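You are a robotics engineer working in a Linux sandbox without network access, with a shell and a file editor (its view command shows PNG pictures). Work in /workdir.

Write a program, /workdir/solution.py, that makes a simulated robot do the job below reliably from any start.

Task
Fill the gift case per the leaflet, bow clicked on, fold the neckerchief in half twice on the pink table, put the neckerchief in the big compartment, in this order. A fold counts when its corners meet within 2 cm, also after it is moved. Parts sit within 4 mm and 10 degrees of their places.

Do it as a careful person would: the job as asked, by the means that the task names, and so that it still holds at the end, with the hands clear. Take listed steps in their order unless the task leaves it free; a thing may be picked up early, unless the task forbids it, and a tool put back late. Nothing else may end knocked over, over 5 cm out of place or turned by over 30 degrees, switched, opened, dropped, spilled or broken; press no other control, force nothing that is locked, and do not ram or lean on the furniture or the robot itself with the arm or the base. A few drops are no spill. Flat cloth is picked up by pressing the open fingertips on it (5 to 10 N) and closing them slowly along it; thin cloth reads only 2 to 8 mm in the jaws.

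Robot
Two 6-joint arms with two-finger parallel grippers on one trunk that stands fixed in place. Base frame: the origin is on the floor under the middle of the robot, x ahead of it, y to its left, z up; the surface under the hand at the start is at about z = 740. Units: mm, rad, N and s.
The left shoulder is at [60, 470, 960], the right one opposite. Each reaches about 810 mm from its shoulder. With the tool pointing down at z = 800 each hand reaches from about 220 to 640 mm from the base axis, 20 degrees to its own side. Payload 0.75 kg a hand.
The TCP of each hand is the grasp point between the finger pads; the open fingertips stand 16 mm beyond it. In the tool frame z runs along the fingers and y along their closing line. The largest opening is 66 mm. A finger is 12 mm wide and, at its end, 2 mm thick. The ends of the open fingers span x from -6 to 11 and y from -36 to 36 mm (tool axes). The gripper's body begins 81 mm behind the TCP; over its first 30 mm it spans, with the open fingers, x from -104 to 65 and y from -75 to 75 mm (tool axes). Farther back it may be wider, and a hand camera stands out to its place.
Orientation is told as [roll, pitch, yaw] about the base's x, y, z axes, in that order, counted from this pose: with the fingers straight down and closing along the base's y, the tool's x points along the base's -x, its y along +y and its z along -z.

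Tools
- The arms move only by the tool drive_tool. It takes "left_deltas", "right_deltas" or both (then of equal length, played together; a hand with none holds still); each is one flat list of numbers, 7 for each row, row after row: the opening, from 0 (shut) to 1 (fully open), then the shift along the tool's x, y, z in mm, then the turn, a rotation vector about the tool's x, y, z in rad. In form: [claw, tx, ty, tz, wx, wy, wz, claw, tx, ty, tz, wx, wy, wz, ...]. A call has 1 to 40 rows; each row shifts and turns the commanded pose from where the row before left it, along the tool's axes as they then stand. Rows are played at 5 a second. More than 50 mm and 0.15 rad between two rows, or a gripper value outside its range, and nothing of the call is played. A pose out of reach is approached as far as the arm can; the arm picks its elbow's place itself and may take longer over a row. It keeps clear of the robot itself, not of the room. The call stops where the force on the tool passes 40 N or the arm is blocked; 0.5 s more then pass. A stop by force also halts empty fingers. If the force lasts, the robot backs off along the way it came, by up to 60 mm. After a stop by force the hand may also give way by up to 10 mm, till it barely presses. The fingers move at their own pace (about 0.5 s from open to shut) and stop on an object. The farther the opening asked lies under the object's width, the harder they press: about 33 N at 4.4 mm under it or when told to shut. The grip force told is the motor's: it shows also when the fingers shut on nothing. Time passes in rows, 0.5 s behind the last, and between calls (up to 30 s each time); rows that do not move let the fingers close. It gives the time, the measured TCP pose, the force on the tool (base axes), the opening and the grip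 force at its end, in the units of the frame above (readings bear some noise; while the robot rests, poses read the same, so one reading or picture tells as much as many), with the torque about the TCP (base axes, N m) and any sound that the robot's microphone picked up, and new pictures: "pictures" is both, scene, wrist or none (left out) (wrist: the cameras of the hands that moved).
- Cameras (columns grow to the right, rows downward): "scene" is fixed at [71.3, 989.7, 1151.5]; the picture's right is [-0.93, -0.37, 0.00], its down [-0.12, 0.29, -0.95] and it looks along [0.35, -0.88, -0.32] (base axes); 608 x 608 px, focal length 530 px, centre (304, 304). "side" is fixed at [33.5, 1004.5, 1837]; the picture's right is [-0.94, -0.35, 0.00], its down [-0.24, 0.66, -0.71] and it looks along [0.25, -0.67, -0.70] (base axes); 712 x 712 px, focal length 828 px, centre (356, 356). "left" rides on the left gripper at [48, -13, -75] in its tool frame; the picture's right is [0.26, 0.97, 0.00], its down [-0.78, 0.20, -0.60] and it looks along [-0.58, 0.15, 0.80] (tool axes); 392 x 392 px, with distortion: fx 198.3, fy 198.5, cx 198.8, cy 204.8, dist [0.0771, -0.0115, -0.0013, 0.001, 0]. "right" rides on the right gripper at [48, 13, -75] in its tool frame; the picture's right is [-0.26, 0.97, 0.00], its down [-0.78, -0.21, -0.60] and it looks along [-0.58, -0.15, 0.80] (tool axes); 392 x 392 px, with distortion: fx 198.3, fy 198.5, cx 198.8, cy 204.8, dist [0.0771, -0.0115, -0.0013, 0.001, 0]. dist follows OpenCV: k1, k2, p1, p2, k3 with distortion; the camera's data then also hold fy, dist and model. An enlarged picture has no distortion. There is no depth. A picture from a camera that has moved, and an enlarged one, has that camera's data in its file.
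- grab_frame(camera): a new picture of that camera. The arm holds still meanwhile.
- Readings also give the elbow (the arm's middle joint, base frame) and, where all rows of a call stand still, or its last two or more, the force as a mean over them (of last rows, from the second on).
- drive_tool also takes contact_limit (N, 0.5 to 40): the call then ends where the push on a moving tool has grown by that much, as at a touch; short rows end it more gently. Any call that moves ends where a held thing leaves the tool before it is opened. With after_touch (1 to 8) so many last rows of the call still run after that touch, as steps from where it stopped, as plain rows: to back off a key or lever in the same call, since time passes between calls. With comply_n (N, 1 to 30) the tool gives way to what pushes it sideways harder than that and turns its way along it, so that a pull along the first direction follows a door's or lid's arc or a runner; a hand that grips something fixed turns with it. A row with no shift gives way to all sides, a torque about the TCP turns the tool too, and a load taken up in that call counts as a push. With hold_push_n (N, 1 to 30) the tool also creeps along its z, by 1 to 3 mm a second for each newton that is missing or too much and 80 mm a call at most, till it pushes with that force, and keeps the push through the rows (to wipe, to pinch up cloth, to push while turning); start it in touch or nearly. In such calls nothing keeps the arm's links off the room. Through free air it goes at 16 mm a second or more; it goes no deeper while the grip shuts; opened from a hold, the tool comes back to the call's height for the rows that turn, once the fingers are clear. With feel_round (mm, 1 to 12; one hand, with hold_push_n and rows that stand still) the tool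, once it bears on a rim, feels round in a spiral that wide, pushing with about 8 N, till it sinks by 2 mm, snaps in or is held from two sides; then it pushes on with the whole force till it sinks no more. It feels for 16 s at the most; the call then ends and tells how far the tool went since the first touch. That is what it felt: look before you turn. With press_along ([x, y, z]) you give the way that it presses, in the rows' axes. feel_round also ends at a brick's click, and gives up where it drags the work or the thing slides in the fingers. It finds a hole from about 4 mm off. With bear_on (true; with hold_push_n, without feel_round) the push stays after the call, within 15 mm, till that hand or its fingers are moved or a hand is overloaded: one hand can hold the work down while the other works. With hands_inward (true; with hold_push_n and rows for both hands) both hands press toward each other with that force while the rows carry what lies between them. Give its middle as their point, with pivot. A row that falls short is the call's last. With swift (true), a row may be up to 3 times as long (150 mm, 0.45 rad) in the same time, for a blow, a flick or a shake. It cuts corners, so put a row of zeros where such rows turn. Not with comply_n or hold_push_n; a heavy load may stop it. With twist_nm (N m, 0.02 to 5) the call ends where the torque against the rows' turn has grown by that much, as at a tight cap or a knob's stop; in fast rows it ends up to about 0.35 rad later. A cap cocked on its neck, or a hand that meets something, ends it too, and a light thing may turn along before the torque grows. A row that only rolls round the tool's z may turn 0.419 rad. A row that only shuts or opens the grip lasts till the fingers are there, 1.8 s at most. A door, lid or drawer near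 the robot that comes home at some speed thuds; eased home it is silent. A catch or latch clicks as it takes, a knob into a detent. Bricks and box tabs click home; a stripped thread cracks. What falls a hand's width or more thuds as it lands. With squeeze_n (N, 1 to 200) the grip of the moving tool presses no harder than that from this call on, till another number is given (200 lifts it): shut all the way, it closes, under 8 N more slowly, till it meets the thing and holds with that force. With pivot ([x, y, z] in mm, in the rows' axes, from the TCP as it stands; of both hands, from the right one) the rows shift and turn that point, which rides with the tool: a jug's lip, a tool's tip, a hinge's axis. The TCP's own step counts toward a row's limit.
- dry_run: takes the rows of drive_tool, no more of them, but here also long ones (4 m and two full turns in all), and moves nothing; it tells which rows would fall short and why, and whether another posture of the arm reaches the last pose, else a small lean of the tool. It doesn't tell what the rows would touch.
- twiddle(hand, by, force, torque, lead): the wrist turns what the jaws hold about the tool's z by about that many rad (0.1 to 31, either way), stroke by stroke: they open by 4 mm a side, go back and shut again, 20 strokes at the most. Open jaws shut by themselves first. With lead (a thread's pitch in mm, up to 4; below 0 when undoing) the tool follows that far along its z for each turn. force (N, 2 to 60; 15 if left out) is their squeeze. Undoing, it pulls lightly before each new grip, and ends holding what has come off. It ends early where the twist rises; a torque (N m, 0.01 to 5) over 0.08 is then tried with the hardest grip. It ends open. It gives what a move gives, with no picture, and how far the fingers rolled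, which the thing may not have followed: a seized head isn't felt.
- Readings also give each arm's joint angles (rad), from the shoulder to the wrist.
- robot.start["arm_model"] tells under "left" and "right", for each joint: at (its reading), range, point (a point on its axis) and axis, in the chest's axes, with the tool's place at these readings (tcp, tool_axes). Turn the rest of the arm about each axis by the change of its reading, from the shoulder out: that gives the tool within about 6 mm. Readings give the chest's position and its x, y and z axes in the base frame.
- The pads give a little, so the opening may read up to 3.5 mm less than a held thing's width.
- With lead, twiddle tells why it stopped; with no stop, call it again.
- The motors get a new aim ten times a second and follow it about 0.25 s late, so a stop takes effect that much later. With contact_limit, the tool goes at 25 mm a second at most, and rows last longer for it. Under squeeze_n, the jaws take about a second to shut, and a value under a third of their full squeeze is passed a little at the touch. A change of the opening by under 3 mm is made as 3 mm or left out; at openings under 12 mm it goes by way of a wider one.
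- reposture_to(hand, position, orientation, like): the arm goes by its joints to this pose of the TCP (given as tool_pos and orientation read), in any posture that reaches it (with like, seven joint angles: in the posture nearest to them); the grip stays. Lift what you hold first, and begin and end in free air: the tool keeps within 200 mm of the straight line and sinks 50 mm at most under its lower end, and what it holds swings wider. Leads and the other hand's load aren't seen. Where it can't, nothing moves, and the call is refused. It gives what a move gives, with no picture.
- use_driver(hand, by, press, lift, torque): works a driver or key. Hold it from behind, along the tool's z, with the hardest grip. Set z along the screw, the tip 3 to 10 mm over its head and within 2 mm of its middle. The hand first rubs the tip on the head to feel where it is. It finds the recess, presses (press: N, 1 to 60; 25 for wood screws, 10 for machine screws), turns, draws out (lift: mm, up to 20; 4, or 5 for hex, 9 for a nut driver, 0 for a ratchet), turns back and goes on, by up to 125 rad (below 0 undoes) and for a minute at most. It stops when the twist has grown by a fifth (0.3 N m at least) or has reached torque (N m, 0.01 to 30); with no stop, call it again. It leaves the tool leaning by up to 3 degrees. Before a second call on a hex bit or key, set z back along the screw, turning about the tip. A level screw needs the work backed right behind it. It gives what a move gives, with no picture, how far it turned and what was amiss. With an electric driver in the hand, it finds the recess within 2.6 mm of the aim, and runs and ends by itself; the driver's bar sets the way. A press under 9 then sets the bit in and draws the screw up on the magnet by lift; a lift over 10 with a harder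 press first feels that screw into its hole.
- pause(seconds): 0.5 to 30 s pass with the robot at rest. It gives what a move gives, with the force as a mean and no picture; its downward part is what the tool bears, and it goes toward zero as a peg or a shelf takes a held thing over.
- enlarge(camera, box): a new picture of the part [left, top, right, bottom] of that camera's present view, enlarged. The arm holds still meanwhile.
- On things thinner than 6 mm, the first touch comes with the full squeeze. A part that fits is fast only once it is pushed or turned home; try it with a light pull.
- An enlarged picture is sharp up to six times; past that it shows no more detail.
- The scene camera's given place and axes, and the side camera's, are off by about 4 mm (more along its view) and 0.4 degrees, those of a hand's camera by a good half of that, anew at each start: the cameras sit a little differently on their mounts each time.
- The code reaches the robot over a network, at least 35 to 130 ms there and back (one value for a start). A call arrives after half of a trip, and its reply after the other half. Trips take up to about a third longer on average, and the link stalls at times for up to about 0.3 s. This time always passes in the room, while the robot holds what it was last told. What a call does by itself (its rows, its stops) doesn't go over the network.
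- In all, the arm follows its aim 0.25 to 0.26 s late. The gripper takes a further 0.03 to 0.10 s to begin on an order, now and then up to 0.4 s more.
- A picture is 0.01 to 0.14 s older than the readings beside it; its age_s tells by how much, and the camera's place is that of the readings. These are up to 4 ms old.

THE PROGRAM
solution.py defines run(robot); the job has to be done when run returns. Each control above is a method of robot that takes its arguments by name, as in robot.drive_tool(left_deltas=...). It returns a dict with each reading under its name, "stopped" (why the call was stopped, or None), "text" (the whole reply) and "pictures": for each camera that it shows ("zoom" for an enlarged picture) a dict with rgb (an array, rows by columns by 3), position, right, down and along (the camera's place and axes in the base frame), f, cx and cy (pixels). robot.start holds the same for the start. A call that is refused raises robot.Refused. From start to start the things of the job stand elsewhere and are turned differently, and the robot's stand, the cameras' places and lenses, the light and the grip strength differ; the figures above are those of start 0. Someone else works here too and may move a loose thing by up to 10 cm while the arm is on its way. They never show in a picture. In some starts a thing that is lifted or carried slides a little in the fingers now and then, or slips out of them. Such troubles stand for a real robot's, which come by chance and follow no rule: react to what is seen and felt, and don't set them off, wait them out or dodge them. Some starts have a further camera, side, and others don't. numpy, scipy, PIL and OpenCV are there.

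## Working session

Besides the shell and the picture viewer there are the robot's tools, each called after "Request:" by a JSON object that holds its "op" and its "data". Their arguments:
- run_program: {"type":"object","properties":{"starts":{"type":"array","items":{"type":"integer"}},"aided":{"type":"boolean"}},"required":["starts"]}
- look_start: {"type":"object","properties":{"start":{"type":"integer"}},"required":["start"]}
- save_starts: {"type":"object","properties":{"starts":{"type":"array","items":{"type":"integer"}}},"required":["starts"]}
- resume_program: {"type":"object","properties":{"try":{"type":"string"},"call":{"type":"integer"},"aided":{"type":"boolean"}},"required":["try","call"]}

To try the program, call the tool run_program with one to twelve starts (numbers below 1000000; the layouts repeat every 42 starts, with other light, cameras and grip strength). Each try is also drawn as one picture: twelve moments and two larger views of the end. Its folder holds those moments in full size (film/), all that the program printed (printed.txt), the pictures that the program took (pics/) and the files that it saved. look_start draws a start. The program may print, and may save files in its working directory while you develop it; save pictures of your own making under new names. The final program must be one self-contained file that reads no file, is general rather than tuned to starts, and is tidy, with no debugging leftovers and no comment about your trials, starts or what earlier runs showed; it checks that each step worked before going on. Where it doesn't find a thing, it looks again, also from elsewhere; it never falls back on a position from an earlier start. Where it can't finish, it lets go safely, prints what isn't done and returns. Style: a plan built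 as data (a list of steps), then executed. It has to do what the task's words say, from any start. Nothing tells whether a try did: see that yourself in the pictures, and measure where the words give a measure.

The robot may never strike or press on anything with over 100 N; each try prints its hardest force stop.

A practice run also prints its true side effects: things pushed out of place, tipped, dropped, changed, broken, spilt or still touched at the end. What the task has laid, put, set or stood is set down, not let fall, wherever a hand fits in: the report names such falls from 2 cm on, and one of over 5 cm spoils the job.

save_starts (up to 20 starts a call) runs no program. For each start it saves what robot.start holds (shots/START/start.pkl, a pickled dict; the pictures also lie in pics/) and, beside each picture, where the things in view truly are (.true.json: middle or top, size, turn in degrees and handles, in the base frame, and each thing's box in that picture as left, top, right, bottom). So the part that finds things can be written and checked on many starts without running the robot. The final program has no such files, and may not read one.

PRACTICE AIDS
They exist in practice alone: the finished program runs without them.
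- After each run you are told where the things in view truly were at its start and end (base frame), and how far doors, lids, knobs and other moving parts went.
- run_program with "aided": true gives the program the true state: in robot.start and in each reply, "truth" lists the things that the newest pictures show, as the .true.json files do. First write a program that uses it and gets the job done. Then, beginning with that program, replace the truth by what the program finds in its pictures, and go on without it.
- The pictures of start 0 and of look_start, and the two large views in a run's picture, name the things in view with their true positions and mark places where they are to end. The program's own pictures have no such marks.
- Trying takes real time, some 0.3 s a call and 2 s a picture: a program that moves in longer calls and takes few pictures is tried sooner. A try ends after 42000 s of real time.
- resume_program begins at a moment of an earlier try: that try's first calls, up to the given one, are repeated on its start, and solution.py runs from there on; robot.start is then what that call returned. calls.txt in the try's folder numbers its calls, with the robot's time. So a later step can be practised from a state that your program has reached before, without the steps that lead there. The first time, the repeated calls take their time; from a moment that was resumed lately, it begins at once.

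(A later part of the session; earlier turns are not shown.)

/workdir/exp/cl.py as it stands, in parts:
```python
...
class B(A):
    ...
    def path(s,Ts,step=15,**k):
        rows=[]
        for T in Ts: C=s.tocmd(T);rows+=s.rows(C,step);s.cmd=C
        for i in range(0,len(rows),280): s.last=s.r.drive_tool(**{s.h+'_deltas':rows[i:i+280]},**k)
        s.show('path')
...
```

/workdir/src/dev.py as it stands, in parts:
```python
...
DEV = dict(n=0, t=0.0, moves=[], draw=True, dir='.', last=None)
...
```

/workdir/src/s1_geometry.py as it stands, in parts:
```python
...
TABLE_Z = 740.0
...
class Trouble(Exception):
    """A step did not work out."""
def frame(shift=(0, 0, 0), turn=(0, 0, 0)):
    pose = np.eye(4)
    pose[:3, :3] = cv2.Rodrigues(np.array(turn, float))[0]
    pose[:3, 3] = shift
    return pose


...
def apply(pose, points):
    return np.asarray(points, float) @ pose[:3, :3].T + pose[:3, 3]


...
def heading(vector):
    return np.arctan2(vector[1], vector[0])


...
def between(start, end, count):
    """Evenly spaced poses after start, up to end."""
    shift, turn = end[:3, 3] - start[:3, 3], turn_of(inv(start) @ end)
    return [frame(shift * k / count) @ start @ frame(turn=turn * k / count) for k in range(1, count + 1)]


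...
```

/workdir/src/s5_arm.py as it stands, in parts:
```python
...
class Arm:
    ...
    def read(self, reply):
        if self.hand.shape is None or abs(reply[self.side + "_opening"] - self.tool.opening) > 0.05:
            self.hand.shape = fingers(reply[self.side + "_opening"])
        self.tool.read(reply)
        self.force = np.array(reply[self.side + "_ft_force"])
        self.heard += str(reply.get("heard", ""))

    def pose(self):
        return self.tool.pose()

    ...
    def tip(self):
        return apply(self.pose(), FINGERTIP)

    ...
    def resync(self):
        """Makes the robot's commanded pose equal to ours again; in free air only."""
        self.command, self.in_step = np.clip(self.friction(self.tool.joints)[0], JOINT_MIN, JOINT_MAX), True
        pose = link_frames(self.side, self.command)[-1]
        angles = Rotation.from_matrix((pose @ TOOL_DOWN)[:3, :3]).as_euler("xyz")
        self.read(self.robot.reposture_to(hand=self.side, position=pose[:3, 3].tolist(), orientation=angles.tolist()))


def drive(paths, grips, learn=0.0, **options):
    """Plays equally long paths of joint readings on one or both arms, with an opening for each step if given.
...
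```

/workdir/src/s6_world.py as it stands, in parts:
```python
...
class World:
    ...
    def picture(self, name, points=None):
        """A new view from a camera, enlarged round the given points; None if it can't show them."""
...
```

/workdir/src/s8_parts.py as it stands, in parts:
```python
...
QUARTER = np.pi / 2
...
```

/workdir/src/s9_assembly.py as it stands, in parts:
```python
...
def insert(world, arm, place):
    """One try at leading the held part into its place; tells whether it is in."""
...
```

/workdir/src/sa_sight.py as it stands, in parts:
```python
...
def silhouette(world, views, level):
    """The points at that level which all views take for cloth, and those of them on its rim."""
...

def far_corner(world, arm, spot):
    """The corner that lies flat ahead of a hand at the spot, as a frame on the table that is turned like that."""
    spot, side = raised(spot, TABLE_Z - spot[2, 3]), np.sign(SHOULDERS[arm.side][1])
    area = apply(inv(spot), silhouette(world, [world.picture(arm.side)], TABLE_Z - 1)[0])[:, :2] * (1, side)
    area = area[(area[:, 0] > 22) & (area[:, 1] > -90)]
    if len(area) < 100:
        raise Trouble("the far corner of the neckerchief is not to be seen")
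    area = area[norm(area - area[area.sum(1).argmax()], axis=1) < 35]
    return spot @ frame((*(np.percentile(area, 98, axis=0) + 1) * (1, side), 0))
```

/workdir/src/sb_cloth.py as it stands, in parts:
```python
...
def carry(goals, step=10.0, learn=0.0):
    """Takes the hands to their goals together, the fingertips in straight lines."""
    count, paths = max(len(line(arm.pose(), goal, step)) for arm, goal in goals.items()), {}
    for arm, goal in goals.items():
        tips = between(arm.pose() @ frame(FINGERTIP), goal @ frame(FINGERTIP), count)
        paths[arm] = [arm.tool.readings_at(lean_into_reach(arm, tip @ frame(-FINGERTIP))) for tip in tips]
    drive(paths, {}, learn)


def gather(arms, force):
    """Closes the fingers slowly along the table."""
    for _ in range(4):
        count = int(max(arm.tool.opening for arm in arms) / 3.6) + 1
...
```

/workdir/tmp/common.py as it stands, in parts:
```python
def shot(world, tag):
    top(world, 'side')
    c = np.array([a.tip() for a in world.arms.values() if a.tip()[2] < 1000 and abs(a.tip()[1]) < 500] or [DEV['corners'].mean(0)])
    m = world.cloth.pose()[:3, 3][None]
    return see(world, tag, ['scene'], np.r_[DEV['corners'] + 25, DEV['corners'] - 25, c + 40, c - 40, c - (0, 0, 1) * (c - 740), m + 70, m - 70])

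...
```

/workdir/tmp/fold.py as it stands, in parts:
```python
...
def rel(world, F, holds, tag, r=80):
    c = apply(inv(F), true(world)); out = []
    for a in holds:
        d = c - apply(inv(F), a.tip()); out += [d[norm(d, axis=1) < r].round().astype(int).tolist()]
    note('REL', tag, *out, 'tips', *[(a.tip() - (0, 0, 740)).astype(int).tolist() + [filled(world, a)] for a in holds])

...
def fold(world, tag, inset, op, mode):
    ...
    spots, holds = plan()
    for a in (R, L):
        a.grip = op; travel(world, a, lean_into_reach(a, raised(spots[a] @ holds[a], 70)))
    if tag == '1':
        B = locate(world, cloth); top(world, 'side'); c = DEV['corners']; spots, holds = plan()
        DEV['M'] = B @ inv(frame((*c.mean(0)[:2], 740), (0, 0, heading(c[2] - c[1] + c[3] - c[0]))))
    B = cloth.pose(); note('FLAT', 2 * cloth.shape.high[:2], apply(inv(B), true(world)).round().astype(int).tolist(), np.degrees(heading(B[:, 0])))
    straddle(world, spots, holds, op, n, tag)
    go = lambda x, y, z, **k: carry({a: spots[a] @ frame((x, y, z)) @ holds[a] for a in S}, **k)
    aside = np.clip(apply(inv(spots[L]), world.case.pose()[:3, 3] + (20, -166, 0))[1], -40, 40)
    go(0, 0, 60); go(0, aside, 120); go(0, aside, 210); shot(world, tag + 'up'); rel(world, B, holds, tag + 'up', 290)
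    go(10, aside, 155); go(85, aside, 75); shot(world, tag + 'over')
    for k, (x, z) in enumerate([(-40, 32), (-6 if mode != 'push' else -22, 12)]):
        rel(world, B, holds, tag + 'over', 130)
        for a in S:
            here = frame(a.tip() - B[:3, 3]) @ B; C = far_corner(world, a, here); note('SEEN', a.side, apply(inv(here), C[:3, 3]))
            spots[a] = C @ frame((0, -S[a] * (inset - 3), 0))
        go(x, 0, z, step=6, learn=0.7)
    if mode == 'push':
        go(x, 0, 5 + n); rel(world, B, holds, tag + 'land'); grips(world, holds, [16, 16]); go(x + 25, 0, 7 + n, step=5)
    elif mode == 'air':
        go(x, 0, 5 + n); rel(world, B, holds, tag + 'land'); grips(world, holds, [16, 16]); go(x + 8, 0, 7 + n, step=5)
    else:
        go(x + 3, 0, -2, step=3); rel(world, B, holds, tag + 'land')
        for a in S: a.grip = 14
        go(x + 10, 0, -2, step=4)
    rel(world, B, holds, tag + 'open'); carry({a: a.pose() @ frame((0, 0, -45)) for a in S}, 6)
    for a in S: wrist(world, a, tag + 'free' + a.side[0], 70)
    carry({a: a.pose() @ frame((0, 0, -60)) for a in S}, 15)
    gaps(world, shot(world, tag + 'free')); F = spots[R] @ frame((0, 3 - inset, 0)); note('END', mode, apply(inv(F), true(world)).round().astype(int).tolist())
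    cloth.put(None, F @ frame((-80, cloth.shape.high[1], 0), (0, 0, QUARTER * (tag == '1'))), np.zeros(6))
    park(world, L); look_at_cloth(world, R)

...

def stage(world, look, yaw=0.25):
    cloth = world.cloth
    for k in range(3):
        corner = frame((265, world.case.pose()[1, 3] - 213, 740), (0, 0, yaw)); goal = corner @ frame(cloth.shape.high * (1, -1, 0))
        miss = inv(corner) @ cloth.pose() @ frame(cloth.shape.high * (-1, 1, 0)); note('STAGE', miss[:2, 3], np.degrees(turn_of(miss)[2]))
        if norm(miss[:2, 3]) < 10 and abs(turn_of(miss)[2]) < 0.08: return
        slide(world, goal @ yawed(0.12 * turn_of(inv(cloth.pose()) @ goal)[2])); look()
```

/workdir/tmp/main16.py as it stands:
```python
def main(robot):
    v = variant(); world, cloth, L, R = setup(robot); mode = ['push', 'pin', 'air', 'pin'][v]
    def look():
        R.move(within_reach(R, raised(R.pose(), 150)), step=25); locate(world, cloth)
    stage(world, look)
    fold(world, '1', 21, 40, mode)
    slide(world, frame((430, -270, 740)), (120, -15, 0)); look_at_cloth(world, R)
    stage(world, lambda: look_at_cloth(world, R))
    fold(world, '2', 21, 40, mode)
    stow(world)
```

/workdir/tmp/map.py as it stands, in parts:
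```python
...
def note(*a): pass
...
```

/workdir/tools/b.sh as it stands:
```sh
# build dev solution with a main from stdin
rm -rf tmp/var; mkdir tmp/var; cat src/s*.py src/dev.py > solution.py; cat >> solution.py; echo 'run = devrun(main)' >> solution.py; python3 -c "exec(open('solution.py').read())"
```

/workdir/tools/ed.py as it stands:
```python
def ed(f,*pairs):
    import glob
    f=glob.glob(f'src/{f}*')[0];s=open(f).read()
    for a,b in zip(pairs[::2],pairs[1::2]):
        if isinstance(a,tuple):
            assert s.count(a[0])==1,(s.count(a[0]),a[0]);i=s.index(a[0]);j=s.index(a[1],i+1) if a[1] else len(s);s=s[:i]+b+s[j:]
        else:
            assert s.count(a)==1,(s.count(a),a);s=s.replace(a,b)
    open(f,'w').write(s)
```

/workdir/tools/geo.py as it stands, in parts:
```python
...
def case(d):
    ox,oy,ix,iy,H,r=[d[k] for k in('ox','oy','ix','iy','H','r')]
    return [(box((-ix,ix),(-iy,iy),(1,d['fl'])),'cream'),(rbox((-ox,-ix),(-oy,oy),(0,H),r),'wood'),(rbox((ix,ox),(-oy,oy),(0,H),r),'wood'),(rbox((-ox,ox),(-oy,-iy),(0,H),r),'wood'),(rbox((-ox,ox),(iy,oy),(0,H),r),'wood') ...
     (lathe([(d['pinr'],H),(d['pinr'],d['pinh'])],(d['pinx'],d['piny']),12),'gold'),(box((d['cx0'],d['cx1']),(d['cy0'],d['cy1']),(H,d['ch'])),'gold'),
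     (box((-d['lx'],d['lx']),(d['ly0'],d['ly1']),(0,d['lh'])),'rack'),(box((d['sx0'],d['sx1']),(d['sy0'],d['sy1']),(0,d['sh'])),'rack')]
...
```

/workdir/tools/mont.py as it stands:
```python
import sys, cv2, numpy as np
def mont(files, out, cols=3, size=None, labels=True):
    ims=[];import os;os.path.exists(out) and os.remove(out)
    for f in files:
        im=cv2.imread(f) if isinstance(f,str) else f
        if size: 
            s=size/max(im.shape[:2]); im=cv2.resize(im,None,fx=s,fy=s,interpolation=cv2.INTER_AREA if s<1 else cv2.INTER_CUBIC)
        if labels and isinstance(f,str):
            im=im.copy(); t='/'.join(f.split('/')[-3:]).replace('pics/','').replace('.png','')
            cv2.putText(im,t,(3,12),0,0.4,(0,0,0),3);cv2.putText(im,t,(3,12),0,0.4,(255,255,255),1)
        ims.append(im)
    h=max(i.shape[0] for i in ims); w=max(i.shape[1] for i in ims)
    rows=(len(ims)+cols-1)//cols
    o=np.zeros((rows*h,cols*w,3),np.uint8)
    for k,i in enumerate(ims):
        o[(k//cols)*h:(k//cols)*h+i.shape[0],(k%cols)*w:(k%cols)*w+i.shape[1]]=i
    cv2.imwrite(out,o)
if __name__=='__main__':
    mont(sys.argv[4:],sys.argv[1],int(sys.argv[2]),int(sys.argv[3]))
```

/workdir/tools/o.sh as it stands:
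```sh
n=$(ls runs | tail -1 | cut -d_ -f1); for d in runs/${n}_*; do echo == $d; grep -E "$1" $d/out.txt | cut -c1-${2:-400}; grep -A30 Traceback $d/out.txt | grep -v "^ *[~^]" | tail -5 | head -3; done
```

View /workdir/tmp/m.png

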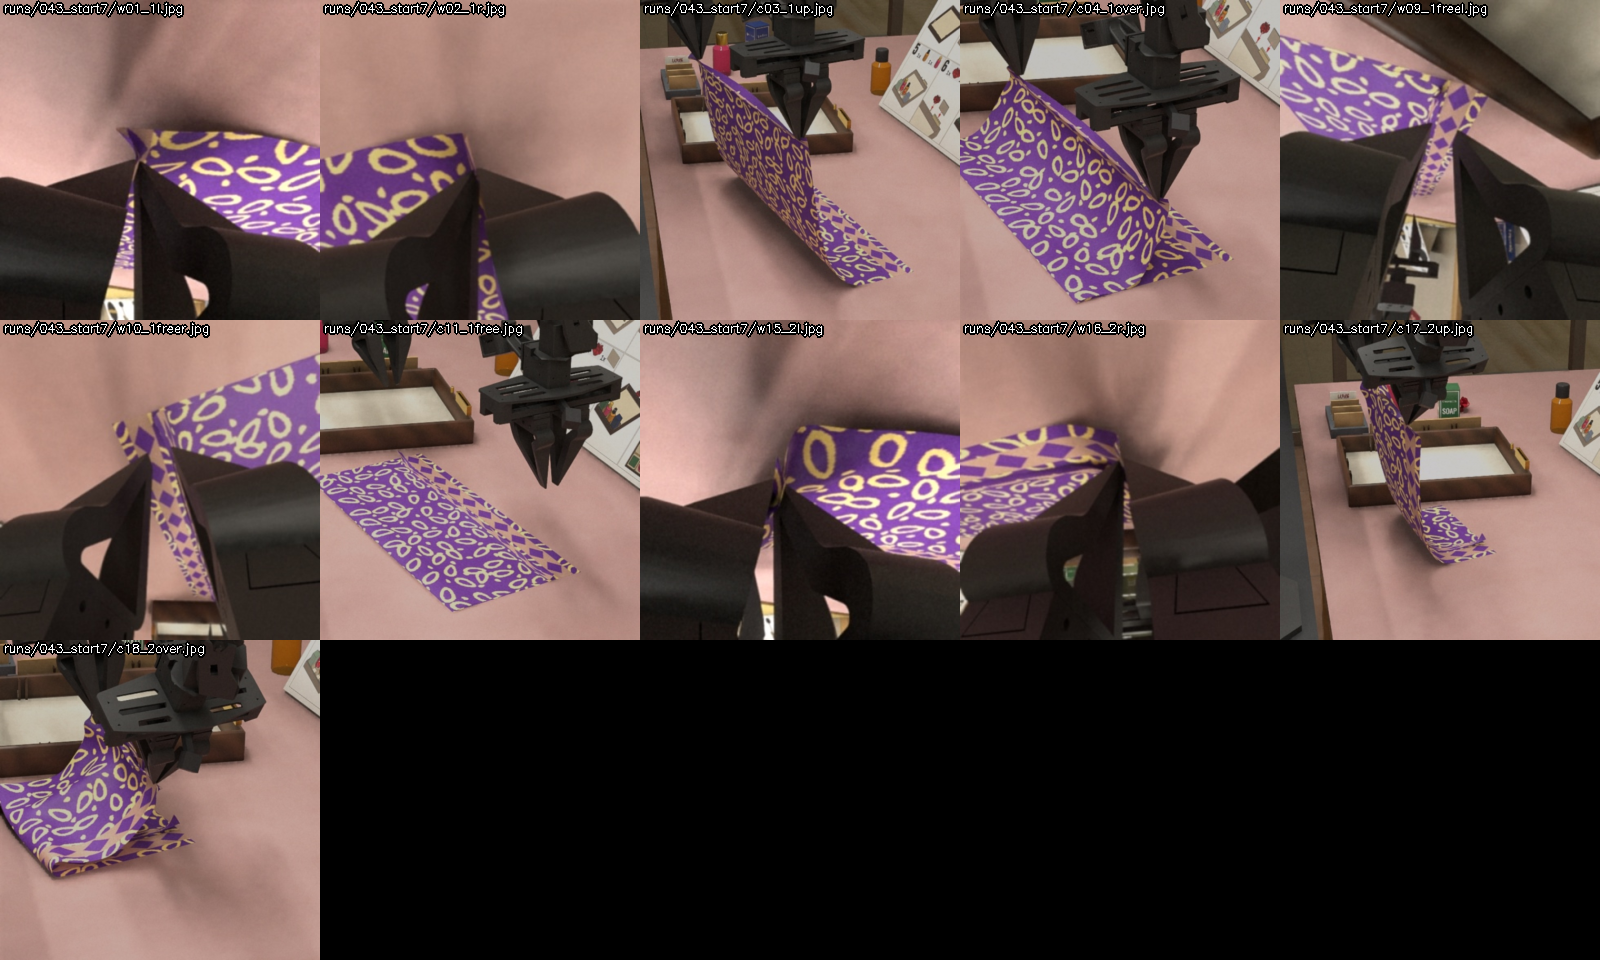

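```bash
cd /workdir && python3 - <<'E'
import sys; sys.path.insert(0, 'tools')
from ed import ed
ed('sa', ('def far_corner', ''), '''def far_corners(world, here):
    """The left and right corner of the part that lies flat ahead of the hands, in a frame below their middle."""
    views = [world.picture(side) for side in world.arms]
    area = apply(inv(here), silhouette(world, views, TABLE_Z - 1)[0])[:, :2]
    corners = []
    for side in (1, -1):
        half = area[(area[:, 0] > 24) & (side * area[:, 1] > 0)] * (1, side)
        if len(half) < 60:
            raise Trouble("a far corner of the neckerchief is not to be seen")
        half = half[norm(half - half[half.sum(1).argmax()], axis=1) < 35]
        corners.append(np.percentile(half, 98, axis=0) * (1, side))
    return np.array(corners)
''')
ed('sb', '''    drive(paths, {}, learn)

''', '''    try:
        drive(paths, {}, learn)
    except Trouble:
        note('CARRY STOP', [arm.tool.opening for arm in goals])  # DEV

''')
s = open('tmp/fold.py').read()
a = s.index("    go = lambda x, y, z"); b = s.index("    if mode == 'push'")
s = s[:a] + '''    A = between(spots[L], spots[R], 2)[0]; holds = {a: inv(A) @ spots[a] @ holds[a] for a in S}; hy = cloth.shape.high[1]
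    go = lambda x, y, z, **k: carry({a: A @ frame((x, y, z)) @ holds[a] for a in S}, **k)
    aside = np.clip(apply(inv(spots[L]), world.case.pose()[:3, 3] + (20, -166, 0))[1], -40, 40)
    go(0, 0, 60)
    for a in S:
        if not a.in_step: a.resync()
    go(0, aside, 120); go(0, aside, 210); shot(world, tag + 'up'); A = A @ frame((0, aside, 0)); x = 0
    for k, (x2, z) in enumerate([(-55, 95), (-20, 52)]):
        rel(world, A, holds, tag + 'over', 290 - 150 * k); here = A @ frame((x, 0, 0)); c = far_corners(world, here)
        note('SEEN', *[q - apply(inv(here), a.tip())[:2] for a, q in zip(S, c)]); t = heading(c[0] - c[1]) - QUARTER
        A = here @ (frame((*c.mean(0), 0), (0, 0, t)) if n == 1 else frame((*c[1], 0), (0, 0, t)) @ frame((0, hy - 4, 0)))
        if k == 0: go(-110, 0, 150)
        x = x2; go(x, 0, z, step=8, learn=0.7)
    x = -6 if mode != 'push' else -16
    go(x - 2, 0, 22, step=6, learn=0.7); shot(world, tag + 'over')
''' + s[b:]
s = s.replace("F = spots[R] @ frame((0, 3 - inset, 0))", "F = A @ frame((0, -hy, 0))").replace("frame((265, world", "frame((273, world").replace("- 213, 740", "- 211, 740").replace("yaw=0.25", "yaw=0.22")
open('tmp/fold.py', 'w').write(s)
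E
cat tmp/common.py tmp/fold.py tmp/main16.py | sh tools/b.sh
```

```text
(no output)
```

Request:
{"op": "run_program", "data": {"starts": [1,3,7,15], "aided": true}}

```text
start 1: the program ran to its end; ended at 321 s after 195 calls; force stops 0; side effects: none; picture: runs/044_start1/film.png
truly, at the start (base frame, mm): long divider middle [415.0, 202.0, 765.0], turned 0.0 degrees; short divider middle [285.0, 333.0, 765.0], turned -90.0 degrees; short divider middle [285.0, 297.0, 765.0], turned -90.0 degrees; short divider middle [285.0, 261.0, 765.0], turned -90.0 degrees; greeting card middle [285.0, 369.0, 767.0], turned 0.0 degrees; soap box middle [642.0, 387.0, 779.0], turned -51.0 degrees; rose water bottle middle [327.0, 462.0, 785.0], turned -22.0 degrees; amber oil bottle middle [364.0, 338.0, 785.0], turned 147.0 degrees; incense box middle [543.0, 365.0, 779.0], turned -153.0 degrees; red bow middle [650.0, 154.0, 752.0], turned 178.0 degrees; neckerchief middle [415.0, -256.0, 740.0], its own corners [[257.0, -75.0, 740.0], [234.0, -414.0, 740.0], [573.0, -437.0, 740.0], [596.0, -98.0, 740.0]], 100% lying open; pink table top [580.0, -70.0, 740.0], turned -90.0 degrees; big compartment top [447.0, 45.0, 746.0], turned -90.0 degrees; gift case middle [415.0, 45.0, 765.0], turned -90.0 degrees
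truly, at the end (base frame, mm): long divider middle [415.0, 202.0, 765.0], turned 0.0 degrees; short divider middle [285.0, 333.0, 765.0], turned -90.0 degrees; short divider middle [285.0, 297.0, 765.0], turned -90.0 degrees; short divider middle [285.0, 261.0, 765.0], turned -90.0 degrees; greeting card middle [285.0, 369.0, 767.0], turned 0.0 degrees; soap box middle [642.0, 387.0, 779.0], turned -51.0 degrees; rose water bottle middle [327.0, 462.0, 785.0], turned -22.0 degrees; amber oil bottle middle [364.0, 338.0, 785.0], turned 147.0 degrees; incense box middle [543.0, 365.0, 779.0], turned -153.0 degrees; red bow middle [650.0, 154.0, 752.0], turned 178.0 degrees; neckerchief middle [391.0, -146.0, 747.0], its own corners [[427.0, -237.0, 749.0], [446.0, -211.0, 759.0], [424.0, -198.0, 743.0], [434.0, -235.0, 740.0]], 24% lying open; pink table top [580.0, -70.0, 740.0], turned -90.0 degrees; big compartment top [427.0, 67.0, 746.0], turned -90.0 degrees; gift case middle [395.0, 67.0, 765.0], turned -90.0 degrees

start 3: the program ran to its end; ended at 435 s after 242 calls; force stops 0; side effects: none; picture: runs/044_start3/film.png
truly, at the start (base frame, mm): long divider middle [468.0, 384.0, 759.0], turned -105.0 degrees; short divider middle [285.0, 333.0, 765.0], turned -90.0 degrees; short divider middle [285.0, 297.0, 765.0], turned -90.0 degrees; short divider middle [285.0, 261.0, 765.0], turned -90.0 degrees; greeting card middle [285.0, 369.0, 767.0], turned 0.0 degrees; soap box middle [658.0, 245.0, 779.0], turned 167.0 degrees; rose water bottle middle [659.0, 353.0, 785.0], turned -116.0 degrees; amber oil bottle middle [554.0, 239.0, 785.0], turned -101.0 degrees; incense box middle [275.0, 497.0, 779.0], turned 113.0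 degrees; red bow middle [359.0, 325.0, 752.0], turned -66.0 degrees; neckerchief middle [482.0, -276.0, 740.0], its own corners [[321.0, -97.0, 740.0], [303.0, -437.0, 740.0], [643.0, -455.0, 740.0], [661.0, -115.0, 740.0]], 100% lying open; pink table top [580.0, -70.0, 740.0], turned -90.0 degrees; big compartment top [447.0, 45.0, 746.0], turned -90.0 degrees; gift case middle [415.0, 45.0, 765.0], turned -90.0 degrees
truly, at the end (base frame, mm): long divider middle [468.0, 384.0, 759.0], turned -105.0 degrees; short divider middle [285.0, 333.0, 765.0], turned -90.0 degrees; short divider middle [285.0, 297.0, 765.0], turned -90.0 degrees; short divider middle [285.0, 261.0, 765.0], turned -90.0 degrees; greeting card middle [285.0, 369.0, 767.0], turned 0.0 degrees; soap box middle [658.0, 245.0, 779.0], turned 167.0 degrees; rose water bottle middle [659.0, 353.0, 785.0], turned -116.0 degrees; amber oil bottle middle [554.0, 239.0, 785.0], turned -101.0 degrees; incense box middle [275.0, 497.0, 779.0], turned 113.0 degrees; red bow middle [359.0, 325.0, 752.0], turned -66.0 degrees; neckerchief middle [436.0, 99.0, 753.0], its own corners [[364.0, 48.0, 747.0], [380.0, 39.0, 764.0], [458.0, 111.0, 775.0], [367.0, 49.0, 746.0]], 17% lying open; pink table top [580.0, -70.0, 740.0], turned -90.0 degrees; big compartment top [428.0, 66.0, 746.0], turned -90.0 degrees; gift case middle [396.0, 66.0, 765.0], turned -90.0 degrees; gift case leaflet middle [781.0, -74.0, 873.0], turned -79.0 degrees

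start 7: the program ran to its end; ended at 295 s after 166 calls; force stops 0; side effects: wg scarf is still touched; picture: runs/044_start7/film.png
truly, at the start (base frame, mm): long divider middle [415.0, 202.0, 765.0], turned 0.0 degrees; short divider middle [285.0, 333.0, 765.0], turned -90.0 degrees; short divider middle [285.0, 297.0, 765.0], turned -90.0 degrees; short divider middle [285.0, 261.0, 765.0], turned -90.0 degrees; greeting card middle [285.0, 369.0, 767.0], turned 0.0 degrees; soap box middle [471.0, 279.0, 779.0], turned 174.0 degrees; rose water bottle middle [379.0, 380.0, 785.0], turned -135.0 degrees; amber oil bottle middle [669.0, 220.0, 785.0], turned -114.0 degrees; incense box middle [470.0, 474.0, 779.0], turned -65.0 degrees; red bow middle [510.0, 358.0, 752.0], turned -21.0 degrees; neckerchief middle [431.0, -298.0, 740.0], its own corners [[276.0, -114.0, 740.0], [247.0, -453.0, 740.0], [586.0, -482.0, 740.0], [615.0, -143.0, 740.0]], 100% lying open; pink table top [580.0, -70.0, 740.0], turned -90.0 degrees; big compartment top [447.0, 45.0, 746.0], turned -90.0 degrees; gift case middle [415.0, 45.0, 765.0], turned -90.0 degrees
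truly, at the end (base frame, mm): long divider middle [415.0, 202.0, 765.0], turned 0.0 degrees; short divider middle [285.0, 333.0, 765.0], turned -90.0 degrees; short divider middle [285.0, 297.0, 765.0], turned -90.0 degrees; short divider middle [285.0, 261.0, 765.0], turned -90.0 degrees; greeting card middle [285.0, 369.0, 767.0], turned 0.0 degrees; soap box middle [471.0, 279.0, 779.0], turned 174.0 degrees; rose water bottle middle [379.0, 380.0, 785.0], turned -135.0 degrees; amber oil bottle middle [669.0, 220.0, 785.0], turned -114.0 degrees; incense box middle [470.0, 474.0, 779.0], turned -65.0 degrees; red bow middle [510.0, 358.0, 752.0], turned -21.0 degrees; neckerchief middle [338.0, -267.0, 766.0], its own corners [[453.0, -209.0, 761.0], [337.0, -351.0, 842.0], [341.0, -367.0, 832.0], [475.0, -226.0, 740.0]], 30% lying open; pink table top [580.0, -70.0, 740.0], turned -90.0 degrees; big compartment top [427.0, 65.0, 746.0], turned -90.0 degrees; gift case middle [395.0, 65.0, 765.0], turned -90.0 degrees

start 15: the program ran to its end; ended at 357 s after 196 calls; force stops 1, the hardest at 44 N; side effects: wg scarf is still touched; picture: runs/044_start15/film.png
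truly, at the start (base frame, mm): long divider middle [415.0, 202.0, 765.0], turned 0.0 degrees; short divider middle [285.0, 333.0, 765.0], turned -90.0 degrees; short divider middle [285.0, 297.0, 765.0], turned -90.0 degrees; short divider middle [285.0, 261.0, 765.0], turned -90.0 degrees; greeting card middle [285.0, 369.0, 767.0], turned 0.0 degrees; soap box middle [363.0, 285.0, 779.0], turned -167.0 degrees; rose water bottle middle [553.0, 192.0, 785.0], turned -76.0 degrees; amber oil bottle middle [384.0, 429.0, 785.0], turned -11.0 degrees; incense box middle [482.0, 398.0, 779.0], turned 25.0 degrees; red bow middle [695.0, 371.0, 752.0], turned -23.0 degrees; neckerchief middle [421.0, -315.0, 740.0], its own corners [[247.0, -149.0, 740.0], [255.0, -489.0, 740.0], [595.0, -481.0, 740.0], [587.0, -141.0, 740.0]], 100% lying open; pink table top [580.0, -70.0, 740.0], turned -90.0 degrees; big compartment top [447.0, 45.0, 746.0], turned -90.0 degrees; gift case middle [415.0, 45.0, 765.0], turned -90.0 degrees
truly, at the end (base frame, mm): long divider middle [415.0, 202.0, 765.0], turned 0.0 degrees; short divider middle [285.0, 333.0, 765.0], turned -90.0 degrees; short divider middle [285.0, 297.0, 765.0], turned -90.0 degrees; short divider middle [285.0, 261.0, 765.0], turned -90.0 degrees; greeting card middle [285.0, 369.0, 767.0], turned 0.0 degrees; soap box middle [363.0, 285.0, 779.0], turned -167.0 degrees; rose water bottle middle [553.0, 192.0, 785.0], turned -76.0 degrees; amber oil bottle middle [384.0, 429.0, 785.0], turned -11.0 degrees; incense box middle [482.0, 398.0, 779.0], turned 25.0 degrees; red bow middle [695.0, 371.0, 752.0], turned -23.0 degrees; neckerchief middle [414.0, -215.0, 744.0], its own corners [[573.0, -287.0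, 742.0], [291.0, -293.0, 749.0], [259.0, -295.0, 744.0], [588.0, -254.0, 740.0]], 47% lying open; big compartment top [427.0, 66.0, 746.0], turned -90.0 degrees; gift case middle [395.0, 66.0, 765.0], turned -90.0 degrees
```

```bash
cd /workdir && sh tools/o.sh 'STOP|REL|TEST|GAPS|END|FLAT|SEEN|INCASE' 170
```

```text
== runs/044_start1
125 FLAT [340. 340.] [[-170, 170, 0], [-170, -170, 0], [170, -170, 0], [170, 170, 0]] 13.25
150 TEST 1 ['left', 'right'] [1.0, 2.6] [0.8, 1.8] 14
150 REL 1held [[0, 13, 1]] [[-1, -15, 7]] tips [290, -152, 20, 18] [355, -447, 15, 30]
157 REL 1over [[-2, 10, 4], [160, 18, -212]] [[-1, -17, 6], [159, -23, -209]] tips [278, -128, 211, 30] [345, -420, 208, 30]
157 SEEN [160.3  17.6] [160.2 -19.6]
163 REL 1over [[-1, 10, 5], [53, 18, -98]] [[-1, -16, 8], [53, -23, -94]] tips [381, -104, 98, 30] [444, -396, 94, 30]
163 SEEN [52.6 18.5] [ 53.7 -19.3]
169 REL 1land [[0, 10, 4], [5, 20, -9]] [[-1, -16, 8], [5, -22, -6]] tips [428, -95, 9, 24] [492, -386, 5, 30]
172 REL 1open [[1, 11, 0], [-3, 20, -9]] [[4, -18, 0], [-4, -22, -7]] tips [436, -93, 9, 23] [500, -384, 7, 30]
176 GAPS [326, 331, 12, 11, 335, 339] 9
176 END air [[4, 330, 9], [8, 3, 7], [0, -1, 0], [0, 338, 0]]
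247 FLAT [335.2 171.8] [[162, -72, 9], [-165, -73, 6], [-169, -65, 0], [170, -68, 0]] 13.59
265 STOP ['stopped in row 6 (right hand): the held thing left the tool; the commanded pose is now the measured one']
277 TEST 2 ['left', 'right'] [1.8, 1.3] [1.8, 1.0] 17
277 REL 2held [] [[-1, -2, -1], [-27, 2, -2]] tips [285, -171, 29, 19] [309, -293, 21, 15]
286 REL 2over [[128, -138, -203], [-5, -131, -3], [-5, -124, -22], [135, -137, -213]] [[132, -9, -201], [-2, -2, -1], [-1, 5, -20], [139, -8, -211]] tips [282, -131, 213,
286 SEEN [180.7  17.2] [143.  -11.7]
292 REL 2over [[-7, -132, 0], [-14, -115, -39]] [[37, -22, -88], [-1, -2, -1], [-8, 14, -40], [44, -19, -97]] tips [400, -86, 95, 14] [390, -215, 96, 19]
292 SEEN [68.2  6.8] [ 49.1 -15.7]
299 REL 2land [] [[-14, -21, 1], [-1, -2, -1], [-7, 19, -5], [-8, -20, -8]] tips [464, -88, 12, 7] [436, -214, 8, 30]
302 REL 2open [] [[-22, -17, 0], [3, 9, 10], [-17, 21, -6], [-16, -17, -9]] tips [470, -89, 14, 2] [445, -216, 9, 30]
306 GAPS [33, 39, 11, 30, 32, 38] 40
306 END air [[-11, -4, 9], [3, 25, 19], [-21, 34, 3], [-5, -1, 0]]
  File "solution.py", line 1548, in edge_of
    raise Trouble("an edge of the neckerchief is hidden")
<run_path>.Trouble: an edge of the neckerchief is hidden
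== runs/044_start15
129 FLAT [340. 340.] [[-170, 170, 0], [-170, -170, 0], [170, -170, 0], [170, 170, 0]] 13.98
147 STOP ['stopped in row 6 (left hand): the held thing left the tool; the commanded pose is now the measured one']
160 TEST 1 ['left', 'right'] [1.6, 1.6] [1.6, 1.6] 13
160 REL 1held [[-1, 14, 8]] [[-1, -15, 9]] tips [289, -169, 33, 29] [363, -456, 19, 30]
169 REL 1over [[-2, 15, 6], [158, 17, -211]] [[-1, -16, 7], [157, -23, -209]] tips [279, -132, 210, 30] [349, -423, 208, 30]
169 SEEN [158.5  17.5] [159.1 -19.6]
176 REL 1over [[-1, 14, 8], [52, 20, -96]] [[-1, -16, 8], [54, -23, -95]] tips [380, -107, 96, 30] [448, -398, 94, 30]
176 SEEN [53.2 19.9] [ 55.1 -20.7]
185 REL 1land [[-2, 15, 6], [1, 21, -4]] [[-1, -15, 9], [3, -21, -2]] tips [429, -97, 4, 18] [502, -386, 1, 30]
186 REL 1open [[7, 14, -4], [-8, 20, -4]] [[0, -16, 10], [-1, -21, -2]] tips [434, -95, 4, 20] [508, -385, 2, 30]
191 GAPS [328, 332, 15, 13, 334, 338] 12
191 END pin [[8, 333, 1], [8, 5, 12], [6, 0, 0], [-7, 338, 0]]
273 FLAT [333.9 167.7] [[164, -82, 2], [-163, -68, 13], [-168, -67, 0], [170, -68, 0]] 13.76
292 STOP ['stopped in row 7 (left hand): the held thing left the tool; the commanded pose is now the measured one']
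304 TEST 2 ['left', 'right'] [1.9, 0.0] [1.9, 0.0] 15
304 REL 2held [] [[-22, 1, -20], [-29, 0, -21]] tips [292, -173, 27, 16] [317, -292, 21, 17]
314 STOP ['stopped in row 9 (right hand): the force on the tool passed its limit at 44 N (the readings are from after the stop); the commande']
320 TEST 2 ['right'] [0.0] [0.0] 37
320 REL 2held [] [[-37, 1, -17], [-43, -1, -21]] tips [292, -173, 27, 16] [330, -288, 20, 16]
338 STOP ['stopped in row 5 (right hand): the held thing left the tool; the commanded pose is now the measured one']
338 CARRY STOP [0.0]
338 TEST 2 ['right'] [2.6] [0.0] 38
338 REL 2held [] [[-64, 6, -7], [-78, 5, -15]] tips [292, -173, 27, 18] [350, -282, 16, 14]
357 TEST 2 ['right'] [0.0] [0.0] 37
357 REL 2held [] [[-66, 3, -10]] tips [292, -173, 27, 17] [362, -279, 18, 13]
  File "solution.py", line 1977, in straddle
    if todo: raise Trouble('no hold')
<run_path>.Trouble: no hold
== runs/044_start3
131 FLAT [340. 340.] [[-170, 170, 0], [-170, -170, 0], [170, -170, 0], [170, 170, 0]] 12.01
159 TEST 1 ['left', 'right'] [1.8, 1.8] [1.8, 1.8] 13
159 REL 1held [[-1, 18, -2]] [[-1, -16, 9]] tips [302, -163, 18, 22] [361, -451, 15, 30]
167 REL 1over [[-2, 18, 0], [159, 22, -209]] [[-1, -18, 6], [165, -22, -207]] tips [286, -128, 209, 30] [347, -418, 207, 30]
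167 SEEN [160.3  22. ] [165.  -20.1]
174 REL 1over [[-1, 17, 0], [54, 22, -97]] [[0, -19, 5], [56, -22, -94]] tips [389, -107, 96, 30] [453, -395, 93, 30]
174 SEEN [53.2 21.9] [ 55.5 -19.2]
182 REL 1land [[-1, 18, -3], [3, 18, -4]] [[0, -17, 9], [2, -23, -1]] tips [439, -94, 3, 23] [506, -383, 1, 30]
184 REL 1open [[-4, 18, -5], [-6, 18, -5]] [[4, -18, 4], [-4, -23, -1]] tips [447, -93, 5, 22] [513, -382, 1, 30]
189 GAPS [333, 337, 3, 10, 333, 337] 7
189 END pin [[1, 335, 3], [11, 2, 5], [3, -2, 0], [0, 336, 0]]
268 FLAT [331.5 158.7] [[168, -74, 4], [-164, -78, 5], [-168, -70, 0], [170, -73, 0]] 12.76
295 TEST 2 ['left', 'right'] [1.8, 1.8] [1.8, 1.8] 15
295 REL 2held [] [[-3, -17, -2], [-6, -7, -17]] tips [293, -167, 20, 16] [319, -279, 20, 20]
303 REL 2over [[-5, -133, -8], [-59, 1, -89]] [[123, -44, -209], [-4, -18, -3], [-58, 117, -84], [122, -43, -213]] tips [283, -130, 217, 15] [307, -243, 212, 18]
303 SEEN [82.2 88.6] [126.1 -42. ]
309 REL 2over [[-5, -132, -3], [-54, 44, -68]] [[58, -24, -93], [-3, -17, -2], [59, -23, -97]] tips [338, -155, 97, 15] [380, -261, 97, 19]
309 SEEN [111.6  11.6] [ 65.3 -19.7]
319 REL 2land [] [[-10, -26, -1], [-6, -17, -2], [-11, -25, -4]] tips [435, -124, 4, 5] [447, -236, 4, 30]
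321 REL 2open [] [[-14, -25, -1], [-9, -15, 9], [-15, -25, -4]] tips [439, -125, 6, 4] [452, -235, 3, 30]
326 GAPS [16, 170, 3, 158, 17, 170] 54
326 END pin [[-6, -6, 3], [-5, 7, 13], [-92, 133, 51], [-7, -5, 0]]
394 GAPS [17, 129, 3, 115, 18, 129] 33
415 TEST 3 ['right'] [2.1] [2.1] 32
415 REL 3held [[34, 29, 20]] tips [430, -107, 16, 30]
423 GAPS [21, 113, 7, 94, 21, 114] 73
434 GAPS [25, 116, 3, 106, 24, 113] 42
434 INCASE [[-32, -19, 7], [-16, -28, 24], [62, 44, 35], [-29, -18, 6]]
== runs/044_start7
122 FLAT [340. 340.] [[-170, 170, 0], [-170, -170, 0], [170, -170, 0], [170, 170, 0]] 14.43
148 TEST 1 ['left', 'right'] [1.8, 1.8] [1.6, 1.8] 13
148 REL 1held [[0, 19, 6]] [[-1, -16, 8]] tips [292, -170, 9, 26] [364, -459, 16, 30]
155 REL 1over [[-5, 20, 3], [154, 22, -211]] [[-1, -17, 5], [157, -20, -209]] tips [279, -137, 210, 30] [352, -425, 208, 30]
155 SEEN [154.4  21.5] [156.7 -16.9]
162 REL 1over [[1, 18, 6], [56, 22, -97]] [[0, -16, 6], [57, -22, -94]] tips [375, -110, 96, 30] [447, -398, 93, 30]
162 SEEN [41.6 20.4] [ 56.9 -19. ]
168 REL 1land [[-1, 18, 6], [33, 21, -8]] [[0, -16, 7], [24, -21, -5]] tips [401, -102, 7, 16] [485, -388, 4, 30]
172 REL 1open [[-3, 13, -2], [11, 18, -9]] [[7, -9, -2], [5, -19, -7]] tips [422, -94, 9, 18] [509, -382, 6, 30]
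176 GAPS [328, 335, 28, 30, 334, 339] 14
176 END push [[-8, 335, 10], [-15, 7, 14], [11, 0, 0], [19, 340, 0]]
255 FLAT [333.6 148.7] [[167, -51, 11], [-161, -50, 13], [-168, -77, 0], [170, -78, 0]] 12.97
279 TEST 2 ['left', 'right'] [1.8, 1.8] [1.6, 1.8] 11
279 REL 2held [] [[-2, -2, 6], [-1, -19, -5]] tips [295, -169, 18, 18] [324, -272, 19, 22]
286 REL 2over [[148, -120, -201], [0, -109, 6], [0, -127, -3]] [[147, -13, -202], [-1, -2, 5], [-1, -19, -4], [146, -40, -213]] tips [287, -131, 212, 19] [312, -235, 212,
286 SEEN [ 56.6 190.8] [  51.8 -135.5]
294 REL 2over [[0, -110, 11], [0, -127, 1]] [[-1, -1, 5], [-1, -18, -5]] tips [312, -246, 90, 30] [337, -352, 96, 30]
294 SEEN [122.  78.] [  45.1 -132.3]
  File "solution.py", line 1645, in lean_into_reach
    raise Trouble("out of reach")
<run_path>.Trouble: out of reach
```

```bash
cd /workdir && python3 tools/mont.py tmp/m.png 5 380 $(for s in 1 3 7; do ls runs/044_start$s/c*_1free.jpg; ls runs/044_start$s/w*_1freer.jpg; ls runs/044_start$s/w*_2r.jpg;  ls runs/044_start$s/c*_2up.jpg; ls runs/044_start$s/c*_2free.jpg 2>/dev/null; done) $(ls runs/044_start15/w*_2r.jpg | head -1)
```

```text
(no output)
```

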